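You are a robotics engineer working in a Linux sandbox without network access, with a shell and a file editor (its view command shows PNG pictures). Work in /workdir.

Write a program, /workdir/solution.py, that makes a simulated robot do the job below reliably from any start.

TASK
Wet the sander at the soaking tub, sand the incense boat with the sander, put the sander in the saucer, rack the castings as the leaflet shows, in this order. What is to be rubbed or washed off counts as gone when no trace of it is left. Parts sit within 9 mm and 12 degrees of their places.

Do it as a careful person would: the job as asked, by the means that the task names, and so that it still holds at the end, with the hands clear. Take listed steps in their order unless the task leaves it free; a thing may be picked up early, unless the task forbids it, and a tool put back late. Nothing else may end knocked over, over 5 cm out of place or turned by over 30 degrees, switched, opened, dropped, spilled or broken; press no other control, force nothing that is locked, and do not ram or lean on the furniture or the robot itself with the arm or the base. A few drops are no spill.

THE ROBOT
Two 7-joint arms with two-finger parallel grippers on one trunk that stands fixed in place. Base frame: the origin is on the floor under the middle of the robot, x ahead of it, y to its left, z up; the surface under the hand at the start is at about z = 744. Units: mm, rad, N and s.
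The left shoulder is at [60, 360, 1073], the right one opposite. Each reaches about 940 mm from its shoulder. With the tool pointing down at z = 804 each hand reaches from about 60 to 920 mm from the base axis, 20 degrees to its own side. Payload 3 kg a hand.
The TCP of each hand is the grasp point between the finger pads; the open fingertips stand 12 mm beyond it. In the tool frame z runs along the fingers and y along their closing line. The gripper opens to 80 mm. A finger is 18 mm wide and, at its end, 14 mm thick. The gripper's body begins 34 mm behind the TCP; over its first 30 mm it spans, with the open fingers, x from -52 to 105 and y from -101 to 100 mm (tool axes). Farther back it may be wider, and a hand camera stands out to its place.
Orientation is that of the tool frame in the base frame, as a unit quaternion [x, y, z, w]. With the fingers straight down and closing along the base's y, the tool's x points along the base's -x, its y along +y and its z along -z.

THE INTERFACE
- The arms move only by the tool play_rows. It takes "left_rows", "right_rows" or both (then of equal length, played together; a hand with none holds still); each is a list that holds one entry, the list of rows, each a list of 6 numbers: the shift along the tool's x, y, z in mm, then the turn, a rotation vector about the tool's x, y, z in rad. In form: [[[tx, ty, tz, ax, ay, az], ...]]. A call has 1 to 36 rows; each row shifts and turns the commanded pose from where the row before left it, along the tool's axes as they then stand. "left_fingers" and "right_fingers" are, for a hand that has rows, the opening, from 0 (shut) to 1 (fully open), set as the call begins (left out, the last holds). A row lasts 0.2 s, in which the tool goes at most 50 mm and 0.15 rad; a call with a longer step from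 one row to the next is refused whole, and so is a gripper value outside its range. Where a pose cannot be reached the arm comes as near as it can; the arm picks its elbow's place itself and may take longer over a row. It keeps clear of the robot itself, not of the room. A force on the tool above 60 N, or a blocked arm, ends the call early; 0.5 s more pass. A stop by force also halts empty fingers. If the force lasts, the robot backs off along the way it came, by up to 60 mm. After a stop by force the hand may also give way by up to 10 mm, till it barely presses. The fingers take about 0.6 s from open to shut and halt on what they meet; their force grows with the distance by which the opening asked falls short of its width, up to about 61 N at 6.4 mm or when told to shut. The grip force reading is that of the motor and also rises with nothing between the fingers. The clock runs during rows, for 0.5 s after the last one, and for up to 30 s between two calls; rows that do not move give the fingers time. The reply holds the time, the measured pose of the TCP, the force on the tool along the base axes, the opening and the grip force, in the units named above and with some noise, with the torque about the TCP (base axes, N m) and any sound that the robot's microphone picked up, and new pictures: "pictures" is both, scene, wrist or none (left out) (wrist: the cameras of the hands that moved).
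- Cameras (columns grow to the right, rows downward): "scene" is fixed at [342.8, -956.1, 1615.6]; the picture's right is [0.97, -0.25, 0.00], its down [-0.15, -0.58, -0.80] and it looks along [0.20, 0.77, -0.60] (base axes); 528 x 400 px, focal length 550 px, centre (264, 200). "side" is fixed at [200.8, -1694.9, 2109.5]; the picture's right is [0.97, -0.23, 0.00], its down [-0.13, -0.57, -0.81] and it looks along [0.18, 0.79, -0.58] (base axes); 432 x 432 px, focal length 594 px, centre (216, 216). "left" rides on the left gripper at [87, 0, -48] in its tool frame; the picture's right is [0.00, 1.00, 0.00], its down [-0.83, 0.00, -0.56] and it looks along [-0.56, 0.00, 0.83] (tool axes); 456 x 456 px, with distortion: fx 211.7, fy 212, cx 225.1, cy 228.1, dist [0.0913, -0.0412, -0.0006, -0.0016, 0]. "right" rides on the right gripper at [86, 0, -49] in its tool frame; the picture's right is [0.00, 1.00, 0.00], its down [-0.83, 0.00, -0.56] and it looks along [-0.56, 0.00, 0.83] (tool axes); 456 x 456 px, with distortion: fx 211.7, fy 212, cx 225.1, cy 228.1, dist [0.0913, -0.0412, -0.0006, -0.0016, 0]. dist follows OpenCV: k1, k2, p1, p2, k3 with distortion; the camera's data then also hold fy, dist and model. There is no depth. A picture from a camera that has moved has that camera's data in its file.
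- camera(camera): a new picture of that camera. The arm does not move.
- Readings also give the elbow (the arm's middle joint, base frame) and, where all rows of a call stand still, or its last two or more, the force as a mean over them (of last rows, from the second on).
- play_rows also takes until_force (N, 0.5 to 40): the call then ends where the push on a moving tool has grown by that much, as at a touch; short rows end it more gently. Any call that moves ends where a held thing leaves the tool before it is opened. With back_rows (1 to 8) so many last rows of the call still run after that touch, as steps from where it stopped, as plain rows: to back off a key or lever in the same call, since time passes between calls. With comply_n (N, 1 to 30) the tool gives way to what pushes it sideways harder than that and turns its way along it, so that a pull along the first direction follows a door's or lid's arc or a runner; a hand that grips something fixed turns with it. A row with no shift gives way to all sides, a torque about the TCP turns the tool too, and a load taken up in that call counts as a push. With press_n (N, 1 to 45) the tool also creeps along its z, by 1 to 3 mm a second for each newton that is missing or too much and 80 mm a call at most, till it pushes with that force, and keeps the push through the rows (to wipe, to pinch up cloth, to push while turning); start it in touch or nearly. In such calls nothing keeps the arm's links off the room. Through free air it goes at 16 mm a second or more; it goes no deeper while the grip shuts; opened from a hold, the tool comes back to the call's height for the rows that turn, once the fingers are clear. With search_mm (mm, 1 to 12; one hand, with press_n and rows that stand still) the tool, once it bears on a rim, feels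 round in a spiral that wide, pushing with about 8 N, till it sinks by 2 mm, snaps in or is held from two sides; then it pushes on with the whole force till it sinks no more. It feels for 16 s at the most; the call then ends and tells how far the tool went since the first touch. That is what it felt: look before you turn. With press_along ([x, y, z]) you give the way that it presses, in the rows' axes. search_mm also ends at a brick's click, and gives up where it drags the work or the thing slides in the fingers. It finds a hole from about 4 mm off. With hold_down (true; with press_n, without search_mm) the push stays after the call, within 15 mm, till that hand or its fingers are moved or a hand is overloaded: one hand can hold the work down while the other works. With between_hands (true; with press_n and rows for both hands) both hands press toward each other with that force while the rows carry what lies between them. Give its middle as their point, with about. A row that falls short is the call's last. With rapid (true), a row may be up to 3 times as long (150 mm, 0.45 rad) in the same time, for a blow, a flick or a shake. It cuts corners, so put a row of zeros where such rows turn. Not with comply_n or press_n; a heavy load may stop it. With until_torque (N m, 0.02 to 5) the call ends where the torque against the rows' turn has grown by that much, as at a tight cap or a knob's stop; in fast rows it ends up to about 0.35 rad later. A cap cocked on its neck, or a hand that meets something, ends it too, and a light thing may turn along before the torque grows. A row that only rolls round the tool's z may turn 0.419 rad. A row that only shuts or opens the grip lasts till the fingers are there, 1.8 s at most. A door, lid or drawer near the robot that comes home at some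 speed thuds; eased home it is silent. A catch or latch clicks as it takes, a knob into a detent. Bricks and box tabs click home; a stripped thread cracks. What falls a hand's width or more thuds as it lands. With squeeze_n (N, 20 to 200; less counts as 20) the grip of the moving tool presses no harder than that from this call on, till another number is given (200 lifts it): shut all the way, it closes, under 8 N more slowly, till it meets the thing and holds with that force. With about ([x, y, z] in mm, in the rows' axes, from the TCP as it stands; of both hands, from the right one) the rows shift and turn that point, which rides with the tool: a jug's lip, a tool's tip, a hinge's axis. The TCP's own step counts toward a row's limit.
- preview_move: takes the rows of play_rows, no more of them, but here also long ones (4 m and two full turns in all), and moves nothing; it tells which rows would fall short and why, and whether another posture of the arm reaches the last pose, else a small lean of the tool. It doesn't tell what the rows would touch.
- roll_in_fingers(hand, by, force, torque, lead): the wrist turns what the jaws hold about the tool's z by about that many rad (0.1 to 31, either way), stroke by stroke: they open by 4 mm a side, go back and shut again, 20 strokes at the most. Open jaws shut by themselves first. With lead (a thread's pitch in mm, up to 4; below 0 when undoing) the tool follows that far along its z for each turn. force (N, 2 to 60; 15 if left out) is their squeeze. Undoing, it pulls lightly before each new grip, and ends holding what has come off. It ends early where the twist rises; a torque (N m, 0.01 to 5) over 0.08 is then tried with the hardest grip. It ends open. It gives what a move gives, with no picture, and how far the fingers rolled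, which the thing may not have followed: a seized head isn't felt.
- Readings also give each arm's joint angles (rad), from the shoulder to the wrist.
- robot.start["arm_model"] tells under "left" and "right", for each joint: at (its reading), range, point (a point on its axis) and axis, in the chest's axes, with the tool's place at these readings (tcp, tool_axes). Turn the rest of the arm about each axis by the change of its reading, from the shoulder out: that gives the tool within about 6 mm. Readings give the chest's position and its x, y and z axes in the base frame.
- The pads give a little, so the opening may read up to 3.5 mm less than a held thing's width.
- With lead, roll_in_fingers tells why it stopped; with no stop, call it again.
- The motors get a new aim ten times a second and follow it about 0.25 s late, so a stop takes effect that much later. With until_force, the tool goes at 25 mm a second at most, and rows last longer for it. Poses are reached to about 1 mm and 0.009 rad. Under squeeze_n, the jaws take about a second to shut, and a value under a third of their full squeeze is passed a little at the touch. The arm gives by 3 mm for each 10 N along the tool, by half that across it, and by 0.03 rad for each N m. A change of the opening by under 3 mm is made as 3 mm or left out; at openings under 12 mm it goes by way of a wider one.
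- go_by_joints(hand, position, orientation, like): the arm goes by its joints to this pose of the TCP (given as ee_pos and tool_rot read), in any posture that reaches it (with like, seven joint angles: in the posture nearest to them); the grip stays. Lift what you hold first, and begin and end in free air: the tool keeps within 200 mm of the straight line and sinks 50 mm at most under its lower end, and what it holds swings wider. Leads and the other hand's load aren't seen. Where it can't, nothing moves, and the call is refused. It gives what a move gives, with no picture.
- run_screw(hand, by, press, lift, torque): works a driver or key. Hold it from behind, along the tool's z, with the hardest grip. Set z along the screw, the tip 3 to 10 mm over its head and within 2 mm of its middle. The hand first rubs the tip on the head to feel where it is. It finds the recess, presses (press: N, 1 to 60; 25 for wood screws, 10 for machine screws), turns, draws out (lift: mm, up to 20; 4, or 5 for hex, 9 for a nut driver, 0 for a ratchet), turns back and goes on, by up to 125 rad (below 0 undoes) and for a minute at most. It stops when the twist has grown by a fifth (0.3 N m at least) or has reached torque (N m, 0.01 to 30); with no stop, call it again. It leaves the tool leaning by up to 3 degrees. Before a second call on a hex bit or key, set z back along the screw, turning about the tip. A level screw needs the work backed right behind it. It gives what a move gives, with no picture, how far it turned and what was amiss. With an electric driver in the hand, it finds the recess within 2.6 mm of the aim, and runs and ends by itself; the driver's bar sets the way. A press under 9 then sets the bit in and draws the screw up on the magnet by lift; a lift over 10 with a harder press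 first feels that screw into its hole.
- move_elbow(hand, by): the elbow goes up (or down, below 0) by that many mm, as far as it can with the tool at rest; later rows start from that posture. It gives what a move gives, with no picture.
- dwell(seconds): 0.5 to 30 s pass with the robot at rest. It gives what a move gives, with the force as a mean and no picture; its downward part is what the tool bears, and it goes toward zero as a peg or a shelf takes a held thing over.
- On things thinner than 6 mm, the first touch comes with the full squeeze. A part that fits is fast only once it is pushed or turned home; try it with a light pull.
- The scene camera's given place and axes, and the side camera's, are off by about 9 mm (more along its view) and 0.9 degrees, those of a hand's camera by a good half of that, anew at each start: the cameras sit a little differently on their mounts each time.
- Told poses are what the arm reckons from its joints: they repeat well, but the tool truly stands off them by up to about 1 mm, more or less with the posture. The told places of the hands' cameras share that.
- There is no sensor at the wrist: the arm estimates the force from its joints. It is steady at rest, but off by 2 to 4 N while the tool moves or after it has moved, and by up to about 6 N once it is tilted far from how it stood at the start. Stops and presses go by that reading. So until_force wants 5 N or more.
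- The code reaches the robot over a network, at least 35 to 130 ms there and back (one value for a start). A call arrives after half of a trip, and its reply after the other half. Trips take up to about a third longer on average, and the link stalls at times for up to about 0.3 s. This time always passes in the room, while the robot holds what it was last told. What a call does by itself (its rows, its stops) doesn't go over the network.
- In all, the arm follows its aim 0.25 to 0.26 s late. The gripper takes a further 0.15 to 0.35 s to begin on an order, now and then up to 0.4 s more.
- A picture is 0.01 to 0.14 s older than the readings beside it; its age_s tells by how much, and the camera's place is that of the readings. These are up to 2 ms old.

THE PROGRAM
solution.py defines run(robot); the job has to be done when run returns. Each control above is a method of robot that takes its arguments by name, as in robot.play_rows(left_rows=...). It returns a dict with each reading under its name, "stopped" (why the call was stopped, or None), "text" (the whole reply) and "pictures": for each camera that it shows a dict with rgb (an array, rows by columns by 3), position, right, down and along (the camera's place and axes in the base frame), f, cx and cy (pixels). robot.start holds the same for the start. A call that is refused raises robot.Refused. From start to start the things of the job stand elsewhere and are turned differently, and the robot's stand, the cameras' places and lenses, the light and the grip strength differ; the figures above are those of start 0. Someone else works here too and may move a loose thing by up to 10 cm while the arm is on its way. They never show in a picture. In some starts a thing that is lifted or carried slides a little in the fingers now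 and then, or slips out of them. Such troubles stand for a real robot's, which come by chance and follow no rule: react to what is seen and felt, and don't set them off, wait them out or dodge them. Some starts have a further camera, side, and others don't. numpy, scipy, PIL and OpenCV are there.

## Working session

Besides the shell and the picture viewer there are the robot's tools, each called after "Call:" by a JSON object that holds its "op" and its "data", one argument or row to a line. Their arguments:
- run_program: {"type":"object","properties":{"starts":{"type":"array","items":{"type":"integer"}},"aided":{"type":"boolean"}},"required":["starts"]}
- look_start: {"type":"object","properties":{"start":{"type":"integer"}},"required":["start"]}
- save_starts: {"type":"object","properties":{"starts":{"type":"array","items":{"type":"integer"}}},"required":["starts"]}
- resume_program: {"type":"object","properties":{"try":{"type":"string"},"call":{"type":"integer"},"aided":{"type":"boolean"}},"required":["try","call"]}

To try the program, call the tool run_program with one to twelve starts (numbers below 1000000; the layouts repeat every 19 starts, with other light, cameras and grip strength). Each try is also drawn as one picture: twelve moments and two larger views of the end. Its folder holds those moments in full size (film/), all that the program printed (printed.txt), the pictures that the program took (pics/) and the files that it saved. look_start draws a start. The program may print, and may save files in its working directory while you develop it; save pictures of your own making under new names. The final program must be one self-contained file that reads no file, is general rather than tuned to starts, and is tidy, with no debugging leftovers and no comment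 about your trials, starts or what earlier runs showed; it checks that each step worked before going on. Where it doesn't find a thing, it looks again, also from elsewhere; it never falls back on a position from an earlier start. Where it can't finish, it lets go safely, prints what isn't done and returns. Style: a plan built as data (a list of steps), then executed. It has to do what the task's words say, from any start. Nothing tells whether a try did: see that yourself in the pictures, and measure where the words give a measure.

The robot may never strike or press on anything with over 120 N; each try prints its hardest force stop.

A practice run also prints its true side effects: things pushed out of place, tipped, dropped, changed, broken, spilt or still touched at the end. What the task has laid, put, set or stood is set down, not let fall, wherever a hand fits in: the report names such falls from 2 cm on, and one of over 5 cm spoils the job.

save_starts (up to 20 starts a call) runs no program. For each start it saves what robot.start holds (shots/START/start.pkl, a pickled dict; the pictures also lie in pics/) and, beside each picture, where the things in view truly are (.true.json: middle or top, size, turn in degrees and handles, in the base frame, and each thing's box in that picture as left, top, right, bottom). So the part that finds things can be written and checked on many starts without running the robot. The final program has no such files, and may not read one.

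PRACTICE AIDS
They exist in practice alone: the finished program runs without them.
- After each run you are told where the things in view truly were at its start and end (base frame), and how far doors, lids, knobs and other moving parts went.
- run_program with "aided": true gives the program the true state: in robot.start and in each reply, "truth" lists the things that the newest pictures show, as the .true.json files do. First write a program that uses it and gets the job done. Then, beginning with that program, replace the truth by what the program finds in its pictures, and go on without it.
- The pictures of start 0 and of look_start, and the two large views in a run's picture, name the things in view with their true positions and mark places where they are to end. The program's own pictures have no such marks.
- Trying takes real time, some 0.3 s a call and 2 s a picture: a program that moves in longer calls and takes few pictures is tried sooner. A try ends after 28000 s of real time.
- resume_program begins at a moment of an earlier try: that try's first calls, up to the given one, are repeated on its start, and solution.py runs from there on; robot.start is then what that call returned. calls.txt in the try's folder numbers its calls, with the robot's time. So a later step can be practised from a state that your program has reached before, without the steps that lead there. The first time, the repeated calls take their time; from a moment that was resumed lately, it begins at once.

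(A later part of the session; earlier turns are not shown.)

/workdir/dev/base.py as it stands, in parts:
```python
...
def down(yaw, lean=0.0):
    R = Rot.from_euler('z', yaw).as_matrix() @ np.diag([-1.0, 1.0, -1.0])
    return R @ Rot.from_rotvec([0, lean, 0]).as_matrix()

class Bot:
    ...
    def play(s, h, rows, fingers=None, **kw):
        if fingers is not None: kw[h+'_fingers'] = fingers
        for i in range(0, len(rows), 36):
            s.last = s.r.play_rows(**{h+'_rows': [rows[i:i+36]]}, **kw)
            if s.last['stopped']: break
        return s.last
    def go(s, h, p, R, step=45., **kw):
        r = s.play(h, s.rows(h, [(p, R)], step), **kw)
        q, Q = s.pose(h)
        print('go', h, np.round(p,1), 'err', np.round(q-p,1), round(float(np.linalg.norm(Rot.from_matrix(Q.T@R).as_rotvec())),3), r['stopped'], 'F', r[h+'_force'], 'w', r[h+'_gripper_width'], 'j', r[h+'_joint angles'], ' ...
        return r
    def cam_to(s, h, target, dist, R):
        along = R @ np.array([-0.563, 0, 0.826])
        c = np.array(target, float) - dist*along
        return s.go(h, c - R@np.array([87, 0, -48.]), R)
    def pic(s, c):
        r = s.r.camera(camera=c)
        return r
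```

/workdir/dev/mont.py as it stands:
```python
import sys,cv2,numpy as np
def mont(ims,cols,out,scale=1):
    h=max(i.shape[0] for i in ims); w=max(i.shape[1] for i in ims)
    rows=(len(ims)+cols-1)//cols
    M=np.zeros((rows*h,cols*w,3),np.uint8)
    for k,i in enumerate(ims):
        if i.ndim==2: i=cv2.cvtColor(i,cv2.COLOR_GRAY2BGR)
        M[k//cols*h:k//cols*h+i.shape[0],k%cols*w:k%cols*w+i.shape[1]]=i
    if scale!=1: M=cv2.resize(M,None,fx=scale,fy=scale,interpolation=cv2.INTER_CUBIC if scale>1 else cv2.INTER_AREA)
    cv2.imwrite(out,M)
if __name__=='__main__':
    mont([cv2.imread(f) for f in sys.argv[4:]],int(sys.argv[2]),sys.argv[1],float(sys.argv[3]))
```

View /workdir/view/m1.png

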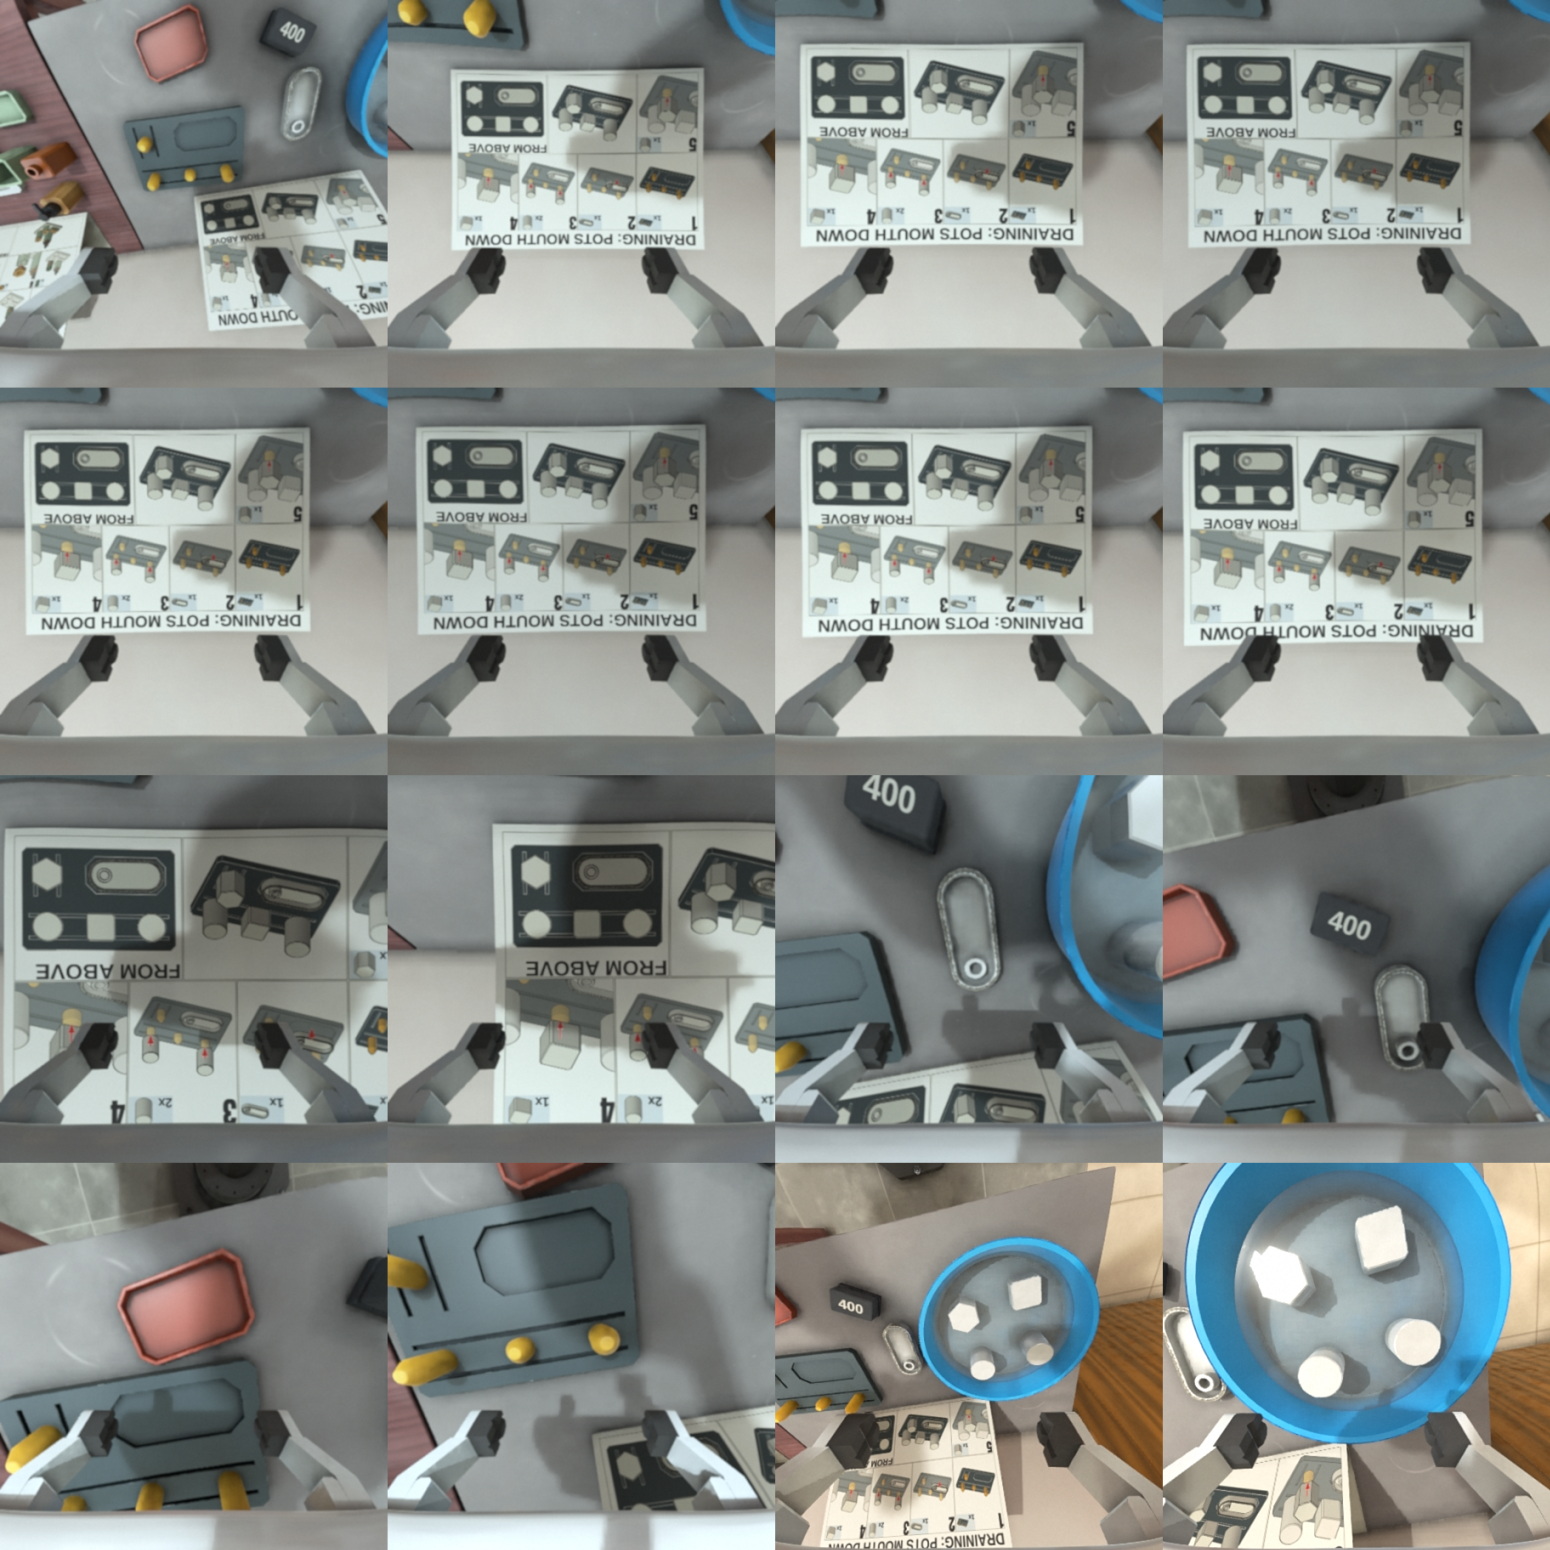

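View /workdir/runs/002_start0/film.png

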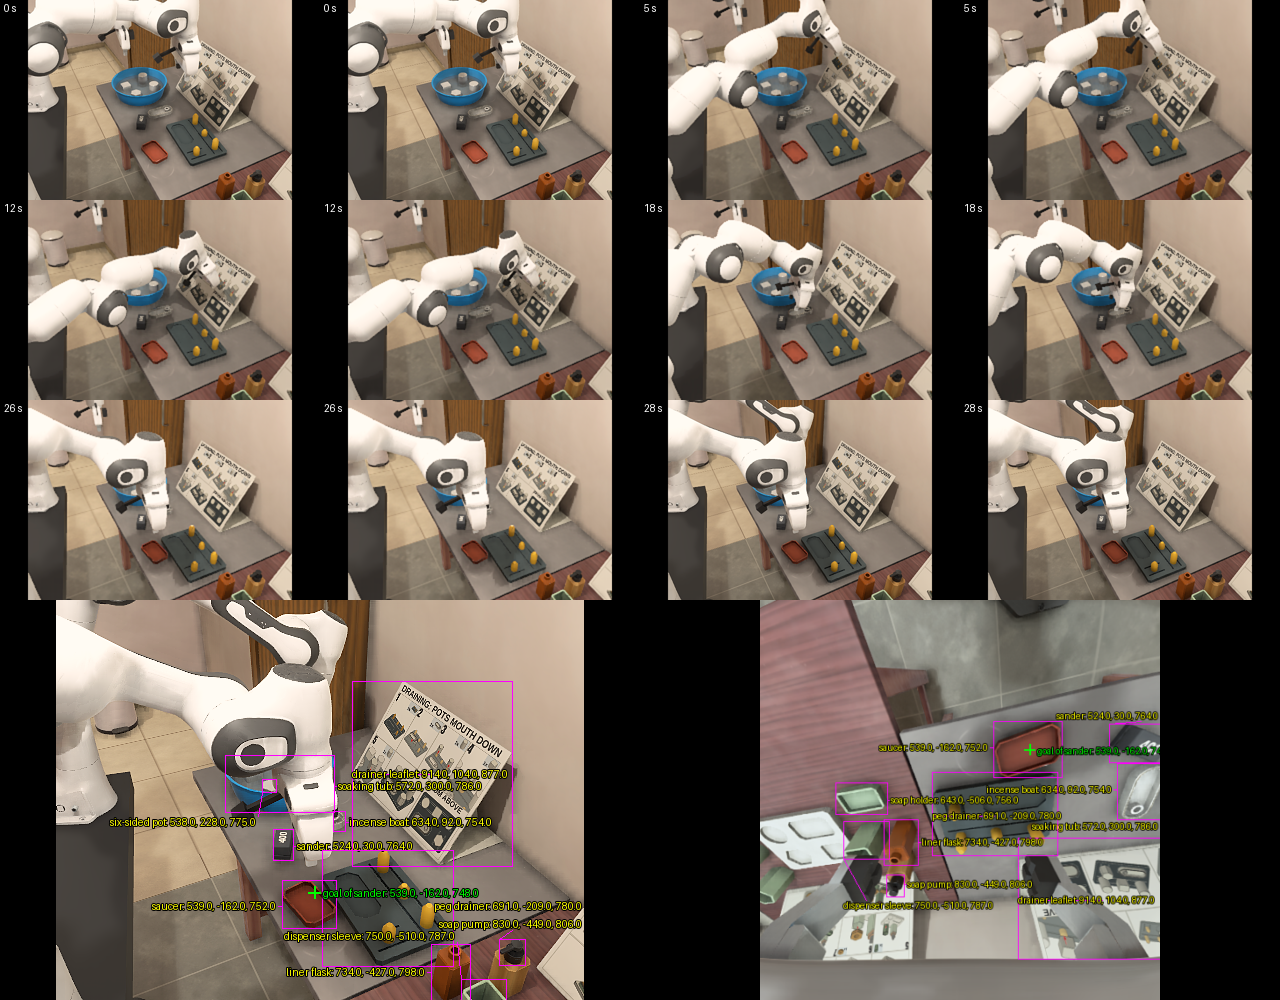

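```bash
cd /workdir; cat > dev/crop.py <<'E'
import sys,cv2
f,x0,y0,x1,y1,s,out=sys.argv[1:8]
im=cv2.imread(f)[int(y0):int(y1),int(x0):int(x1)]
im=cv2.resize(im,None,fx=float(s),fy=float(s),interpolation=cv2.INTER_LANCZOS4)
if len(sys.argv)>8: im=im[::-1,::-1]
cv2.imwrite(out,im)
E
P=runs/002_start0/pics; python3 dev/crop.py $P/019_right.png 0 50 456 420 3.4 view/a.png r; python3 dev/crop.py $P/016_right.png 20 45 385 310 4.2 view/b.png r;  python3 dev/crop.py $P/024_right.png 60 0 330 280 5 view/c.png
```

```text
(no output)
```

View /workdir/view/a.png

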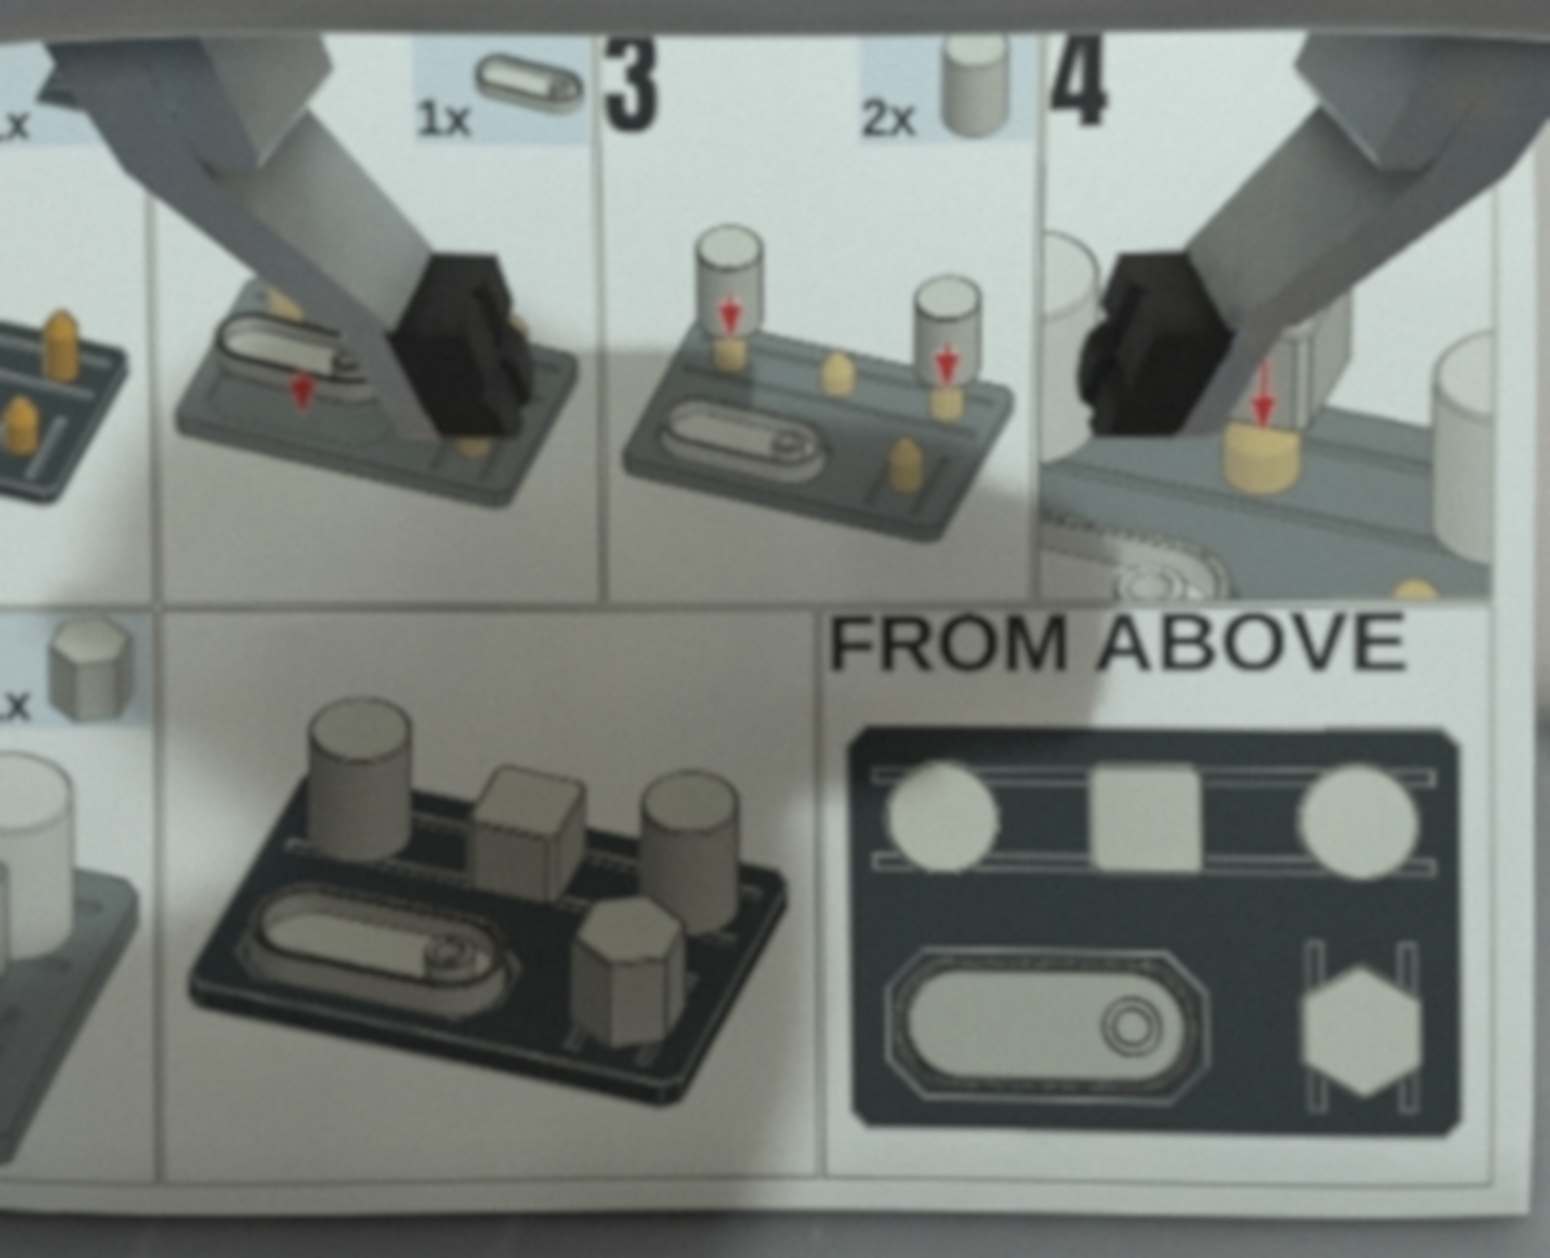

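View /workdir/view/b.png

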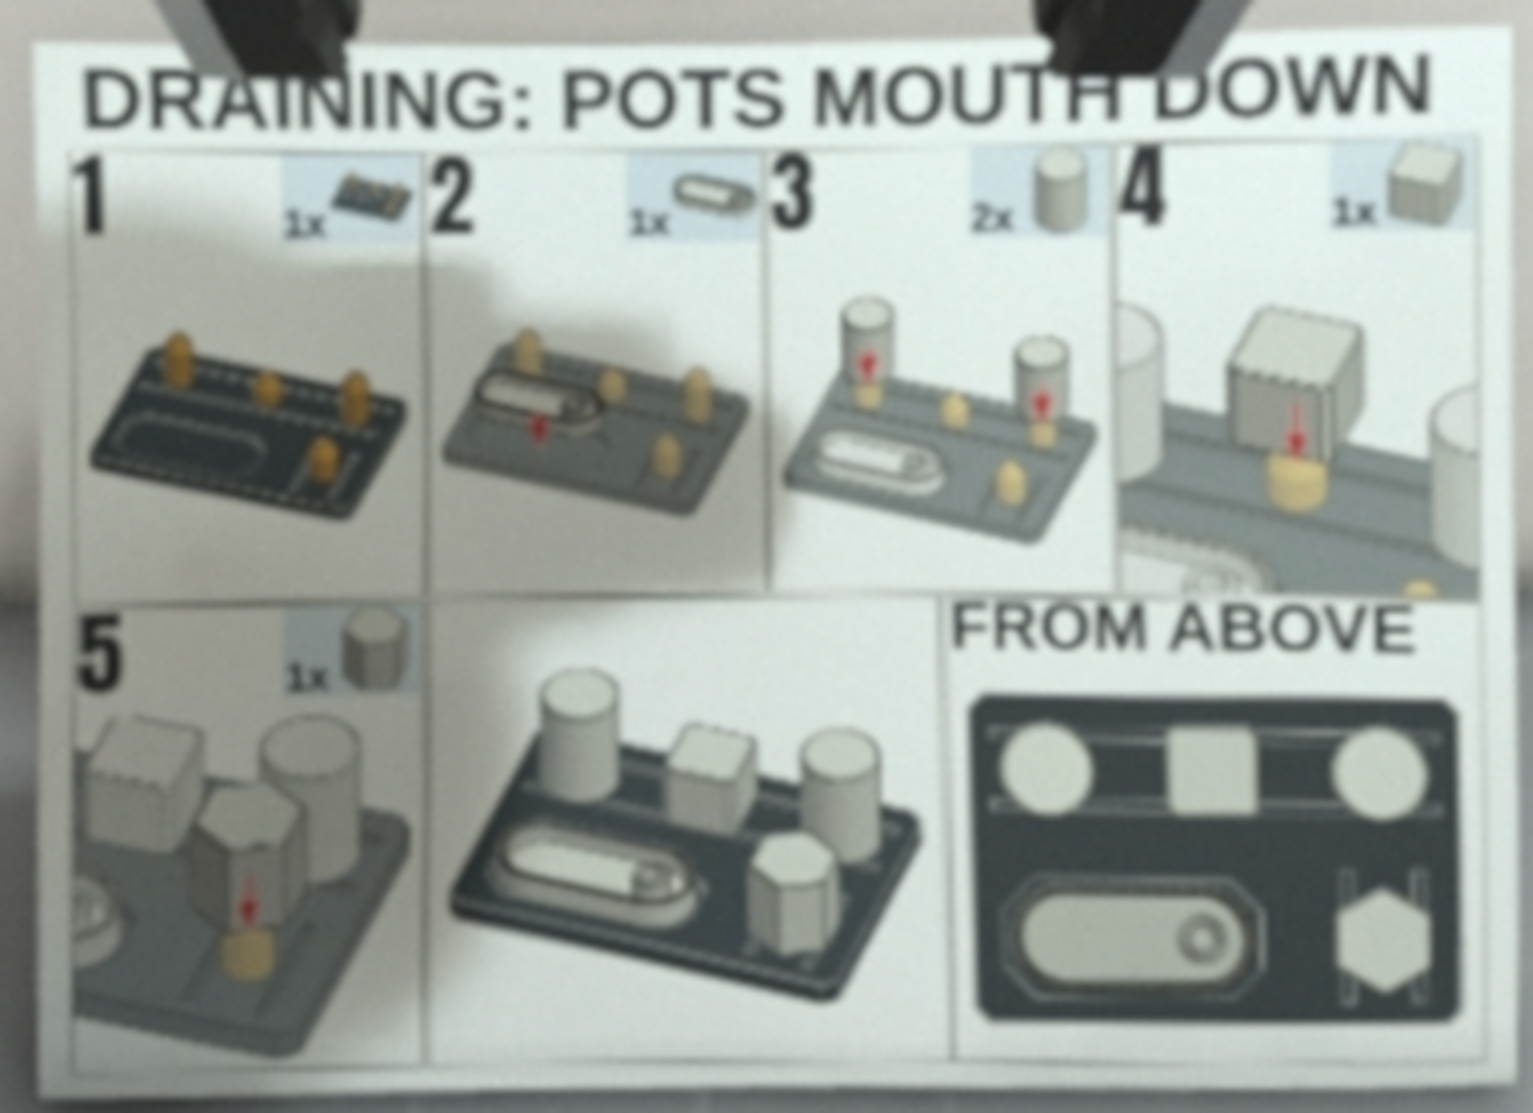

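View /workdir/view/c.png

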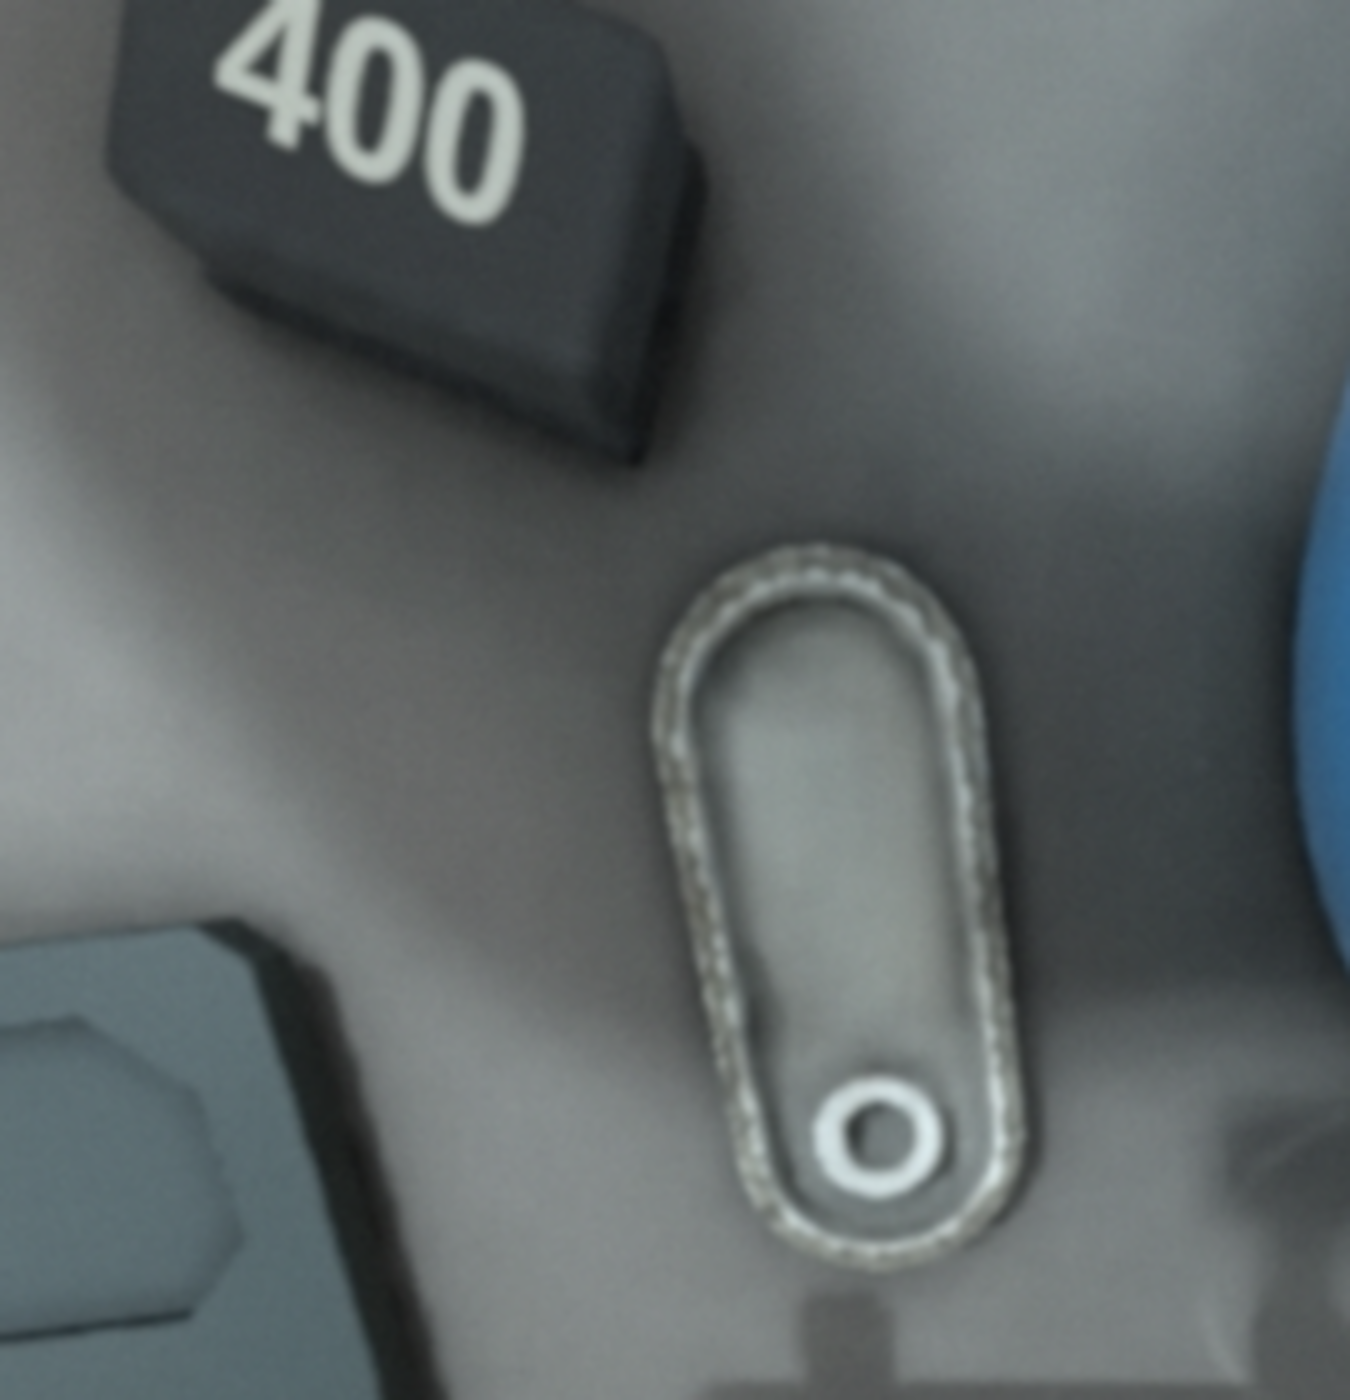

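```bash
cd /workdir; cat dev/base.py - > solution.py <<'E'
def truth(b,name,cam='side'):
    r=b.pic(cam)
    for t in r['truth']:
        if t['name']==name and 'centre' in t:
            print('   truth',name,t['centre'],t['yaw'],t['tilt']); return np.array(t['centre']),math.radians(t['yaw'])
    print('   no truth',name); return None,None
def near(a,ref,per):
    return ref+(a-ref+per/2)%per-per/2
def short(r,h):
    print('   ',r['t'],r['stopped'],r[h+'_ee_pos'],r[h+'_force'],r[h+'_ft_torque'],r[h+'_gripper_width'],r[h+'_gripper_force'],[l for l in r['text'].split('\n') if not l.startswith(('left','right','chest','t:'))])
def run(robot):
    b = Bot(robot); h='left'; Z=[[0.]*6]
    b.go('right',[450,-350,1050],down(0))
    c,y=truth(b,'sander'); y=near(y,0,math.pi)
    b.go(h,c+[0,0,120],down(y))
    c,y=truth(b,'sander',h); y=near(y,0,math.pi)
    b.go(h,c+[0,0,10],down(y),step=25)
    short(b.play(h,Z*5,fingers=0.0,pictures='wrist'),h)
    b.go(h,c+[0,0,150],down(y),pictures='wrist')
    t,ty=truth(b,'soaking tub'); ty=near(ty,0,math.pi/2)
    b.go(h,[t[0],t[1],914],down(ty),pictures='wrist')
    for z in (830,815,805,795,788):
        b.go(h,[t[0],t[1],z],down(ty),step=15,pictures='wrist'); short(robot.dwell(seconds=0.6),h)
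    b.go(h,[t[0],t[1],914],down(ty),step=20,pictures='wrist')
    c,y=truth(b,'incense boat'); y=near(y+math.pi/2,-1,math.pi)
    b.go(h,[c[0],c[1],914],down(y),pictures='wrist')
    b.go(h,[c[0],c[1],802],down(y),pictures='wrist',step=20)
    short(b.play(h,[[0,0,2,0,0,0]]*8,until_force=5),h)
    short(b.play(h,Z*5,press_n=6),h)
    truth(b,'incense boat',h)
    for d in (4,-8,4):
        short(b.play(h,[[0,d,0,0,0,0]]*10,press_n=6),h)
        truth(b,'incense boat',h)
    for k in range(3):
        short(b.play(h,([[0,15,0,0,0,0]]*3+[[0,-15,0,0,0,0]]*6+[[0,15,0,0,0,0]]*3)*3,press_n=6),h)
        truth(b,'incense boat',h)
    b.go(h,[c[0],c[1],860],down(y),pictures='wrist',step=20)
    b.go(h,[c[0]+15,c[1]-60,850],down(y),pictures='wrist',step=20)
    b.go(h,[500,300,1000],down(0))
    b.cam_to('right',c+[20,20,10],150,down(0.6)); b.pic('right')
E
```

```text
(no output)
```

Call:
{"op": "run_program", "data": {
  "starts": [0],
  "aided": true
}}

```text
start 0: the program ran to its end; ended at 74 s after 43 calls; force stops 0; side effects: wet block is still touched; picture: runs/003_start0/film.png
truly, at the start (base frame, mm): sander middle [524.0, 30.0, 764.0], turned 71.0 degrees; soaking tub middle [572.0, 300.0, 786.0], turned 105.0 degrees; incense boat middle [634.0, 92.0, 754.0], turned 9.0 degrees; saucer top [539.0, -162.0, 748.0], turned 110.0 degrees; peg drainer middle [733.0, -137.0, 780.0], turned -83.0 degrees; taper pot middle [644.0, 266.0, 782.0], turned 105.0 degrees; taper pot middle [606.0, 372.0, 782.0], turned 105.0 degrees; cube pot middle [499.0, 334.0, 770.0], turned 105.0 degrees; six-sided pot middle [538.0, 228.0, 775.0], turned 105.0 degrees; saucer middle [539.0, -162.0, 752.0], turned -70.0 degrees; liner flask middle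 [734.0, -427.0, 798.0], turned -79.0 degrees; drainer leaflet middle [914.0, 104.0, 877.0], turned -79.0 degrees
truly, at the end (base frame, mm): sander middle [500.0, 300.0, 991.0], turned 0.0 degrees; soaking tub middle [572.0, 300.0, 786.0], turned 105.0 degrees; incense boat middle [632.0, 91.0, 754.0], turned 30.0 degrees; saucer top [539.0, -162.0, 748.0], turned 110.0 degrees; peg drainer middle [733.0, -137.0, 780.0], turned -83.0 degrees; taper pot middle [645.0, 266.0, 782.0], turned 105.0 degrees; taper pot middle [606.0, 372.0, 782.0], turned 105.0 degrees; cube pot middle [499.0, 334.0, 770.0], turned 105.0 degrees; six-sided pot middle [538.0, 227.0, 775.0], turned 105.0 degrees; drainer leaflet middle [914.0, 104.0, 877.0], turned -79.0 degrees; saucer middle [539.0, -162.0, 752.0], turned -70.0 degrees
.326] t 22.0
    23.1 None [571.8, 299.5, 787.2] [-0.2, 0.7, 2.2] [-0.06, 0.08, 0.04] 40.1 61.4 []
go left [572. 300. 914.] err [-0.3 -1.3  0.8] 0.005 None F [-0.8, 0.5, -0.7] w 40.1 j [0.208, 0.141, -0.086, 2.34, 0.01, 0.658, 0.372] t 25.1
   truth incense boat [634.0, 92.0, 754.0] 9.0 0
go left [634.  92. 914.] err [ 0.2 -0.2 -1. ] 0.008 None F [0.1, 0.0, 0.0] w 40.1 j [0.229, 0.449, 0.223, 1.89, -0.131, 0.81, -0.888] t 28.2
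go left [634.  92. 802.] err [-0.8  0.7  0. ] 0.007 None F [-0.5, 1.2, 1.1] w 40.1 j [0.253, 0.658, 0.187, 1.876, -0.19, 0.628, -0.86] t 30.0
    31.9 stopped in row 7 (left hand): the force on the tool changed by as much as was asked; the commanded pose now lies on the row's line, as far along as the tool got [633.7, 92.3, 793.5] [-0.2, -1.0, 1.9] [0.09, 0.17, -0.2] 40.1 61.2 ["stopped in row 7 (left hand): the force on the tool changed by as much as was asked; the commanded pose now lies on the row's line, as far along as the tool got"]
    33.5 None [633.5, 93.1, 793.5] [0.3, -0.1, 2.6] [0.02, 0.14, -0.1] 40.1 61.0 []
   truth incense boat [635.0, 92.0, 754.0] 9.0 0
    36.1 None [672.7, 99.2, 793.4] [-2.1, -0.2, 4.7] [0.04, -0.02, 0.05] 40.1 61.2 []
   truth incense boat [673.0, 98.0, 754.0] 9.0 0
    38.7 None [594.4, 86.7, 793.5] [-1.3, -0.4, 6.3] [0.14, -0.17, 0.13] 40.1 61.3 []
   truth incense boat [595.0, 86.0, 754.0] 10.0 0
    41.3 None [634.0, 92.9, 793.4] [-1.6, 0.5, 5.3] [-0.09, -0.18, -0.14] 40.1 61.0 []
   truth incense boat [633.0, 91.0, 754.0] 10.0 0
    49.1 None [633.7, 93.3, 793.4] [-0.9, 1.1, 5.7] [-0.21, 0.14, -0.13] 40.1 60.3 []
   truth incense boat [632.0, 91.0, 754.0] 18.0 0
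    56.9 None [633.6, 92.9, 793.4] [-0.8, -0.2, 7.7] [0.26, -0.17, -0.08] 40.1 61.1 []
   truth incense boat [630.0, 90.0, 754.0] 25.0 0
    64.7 None [634.4, 93.4, 793.5] [-2.7, 0.5, 7.6] [-0.38, 0.09, 0.09] 40.1 60.9 []
   truth incense boat [632.0, 91.0, 754.0] 30.0 0
go left [634.  92. 860.] err [-1.1 -0.7 -1.9] 0.007 None F [-1.3, -0.6, 1.3] w 40.1 j [0.194, 0.553, 0.262, 1.89, -0.215, 0.728, -0.838] t 66.1
go left [649.  32. 850.] err [-0.6 -0.4  0.3] 0.004 None F [0.0, -0.1, 0.5] w 40.1 j [0.278, 0.674, 0.262, 1.71, -0.229, 0.784, -0.77] t 67.5
go left [ 500  300 1000] err [ 0.2  0.1 -0.8] 0.002 None F [-0.6, 0.6, -0.3] w 40.1 j [0.073, -0.213, 0.061, 2.51, 0.017, 0.845, 0.122] t 70.2
go right [656.1 113.4 839.9] err [-1.4  0.8 -0.3] 0.004 None F [-0.4, -0.4, 0.7] w 80.0 j [0.546, 0.97, 0.19, 1.183, -0.183, 1.007, 0.154] t 73.5
```

```bash
cd /workdir; head -24 runs/003_start0/printed.txt | cut -c1-200; python3 dev/mont.py view/m1.png 4 0.85 $(ls runs/003_start0/pics/*.png | grep -E "left|right" | grep -v /000)
```

```text
go right [ 450 -350 1050] err [ 1.1  0.3 -0.8] 0.004 None F [0.9, -0.5, -0.7] w 80.0 j [0.099, -0.457, -0.072, 2.594, -0.037, 1.004, 0.054] t 2.7
   truth sander [524.0, 30.0, 764.0] 71.0 0
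go left [524.  30. 884.] err [ 0.3 -0.1  0.6] 0.004 None F [-1.1, -0.2, 1.5] w 80.0 j [0.333, 0.349, 0.286, 2.143, -0.154, 0.672, 1.965] t 5.1
   truth sander [524.0, 30.0, 764.0] 71.0 0
go left [524.  30. 774.] err [ 0.4 -0.2  0.2] 0.004 None F [-1.0, 0.1, 0.9] w 80.0 j [0.569, 0.579, 0.045, 2.119, -0.056, 0.44, 1.895] t 6.7
    9.1 None [524.1, 29.8, 773.7] [-0.8, 1.8, 1.0] [-0.1, -0.01, -0.2] 40.1 60.7 []
go left [524.  30. 914.] err [0.4 0.7 0.4] 0.004 None F [-0.6, -0.3, -0.1] w 40.1 j [0.621, 0.274, -0.003, 2.145, 0.002, 0.719, 1.854] t 10.4
   truth soaking tub [572.0, 300.0, 786.0] 105.0 0
go left [572. 300. 914.] err [-1.   0.3 -0.3] 0.005 None F [-0.4, -0.4, 0.0] w 40.1 j [0.208, 0.143, -0.091, 2.34, 0.021, 0.66, 0.368] t 12.6
go left [572. 300. 830.] err [ 0.  -0.6 -0.7] 0.004 None F [0.2, 0.3, 0.8] w 40.1 j [0.195, 0.34, -0.072, 2.339, 0.054, 0.466, 0.339] t 14.4
    15.5 None [571.9, 299.4, 829.6] [0.3, 0.2, 0.7] [0.05, 0.16, 0.13] 40.1 61.5 []
go left [572. 300. 815.] err [0.2 0.2 0.5] 0.002 None F [0.2, 0.4, 1.1] w 40.1 j [0.19, 0.375, -0.066, 2.334, 0.059, 0.435, 0.332] t 16.3
    17.4 None [572.1, 300.1, 815.5] [0.3, 0.3, 0.9] [-0.04, 0.18, -0.04] 40.1 61.2 []
go left [572. 300. 805.] err [0.  0.2 0. ] 0.004 None F [-0.5, 0.9, 0.9] w 40.1 j [0.188, 0.403, -0.065, 2.33, 0.065, 0.414, 0.33] t 18.2
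    19.3 None [571.9, 300.2, 805.1] [-0.5, 0.9, 0.9] [-0.1, 0.06, -0.05] 40.1 61.2 []
go left [572. 300. 795.] err [0.1 0.2 0.6] 0.009 None F [-0.6, 1.4, 1.0] w 40.1 j [0.185, 0.426, -0.061, 2.33, 0.072, 0.38, 0.332] t 20.1
    21.2 None [571.9, 300.1, 795.5] [-0.5, 1.5, 0.9] [-0.18, 0.07, -0.08] 40.1 61.6 []
go left [572. 300. 788.] err [-0.3 -0.3 -1. ] 0.004 None F [-0.3, 0.6, 2.4] w 40.1 j [0.183, 0.449, -0.058, 2.321, 0.07, 0.377, 0.326] t 22.0
    23.1 None [571.8, 299.5, 787.2] [-0.2, 0.7, 2.2] [-0.06, 0.08, 0.04] 40.1 61.4 []
go left [572. 300. 914.] err [-0.3 -1.3  0.8] 0.005 None F [-0.8, 0.5, -0.7] w 40.1 j [0.208, 0.141, -0.086, 2.34, 0.01, 0.658, 0.372] t 25.1
   truth incense boat [634.0, 92.0, 754.0] 9.0 0
go left [634.  92. 914.] err [ 0.2 -0.2 -1. ] 0.008 None F [0.1, 0.0, 0.0] w 40.1 j [0.229, 0.449, 0.223, 1.89, -0.131, 0.81, -0.888] t 28.2
go left [634.  92. 802.] err [-0.8  0.7  0. ] 0.007 None F [-0.5, 1.2, 1.1] w 40.1 j [0.253, 0.658, 0.187, 1.876, -0.19, 0.628, -0.86] t 30.0
    31.9 stopped in row 7 (left hand): the force on the tool changed by as much as was asked; the commanded pose now lies on the row's line, as far along as the tool got [633.7, 92.3, 793.5] [-0.2, -1
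```

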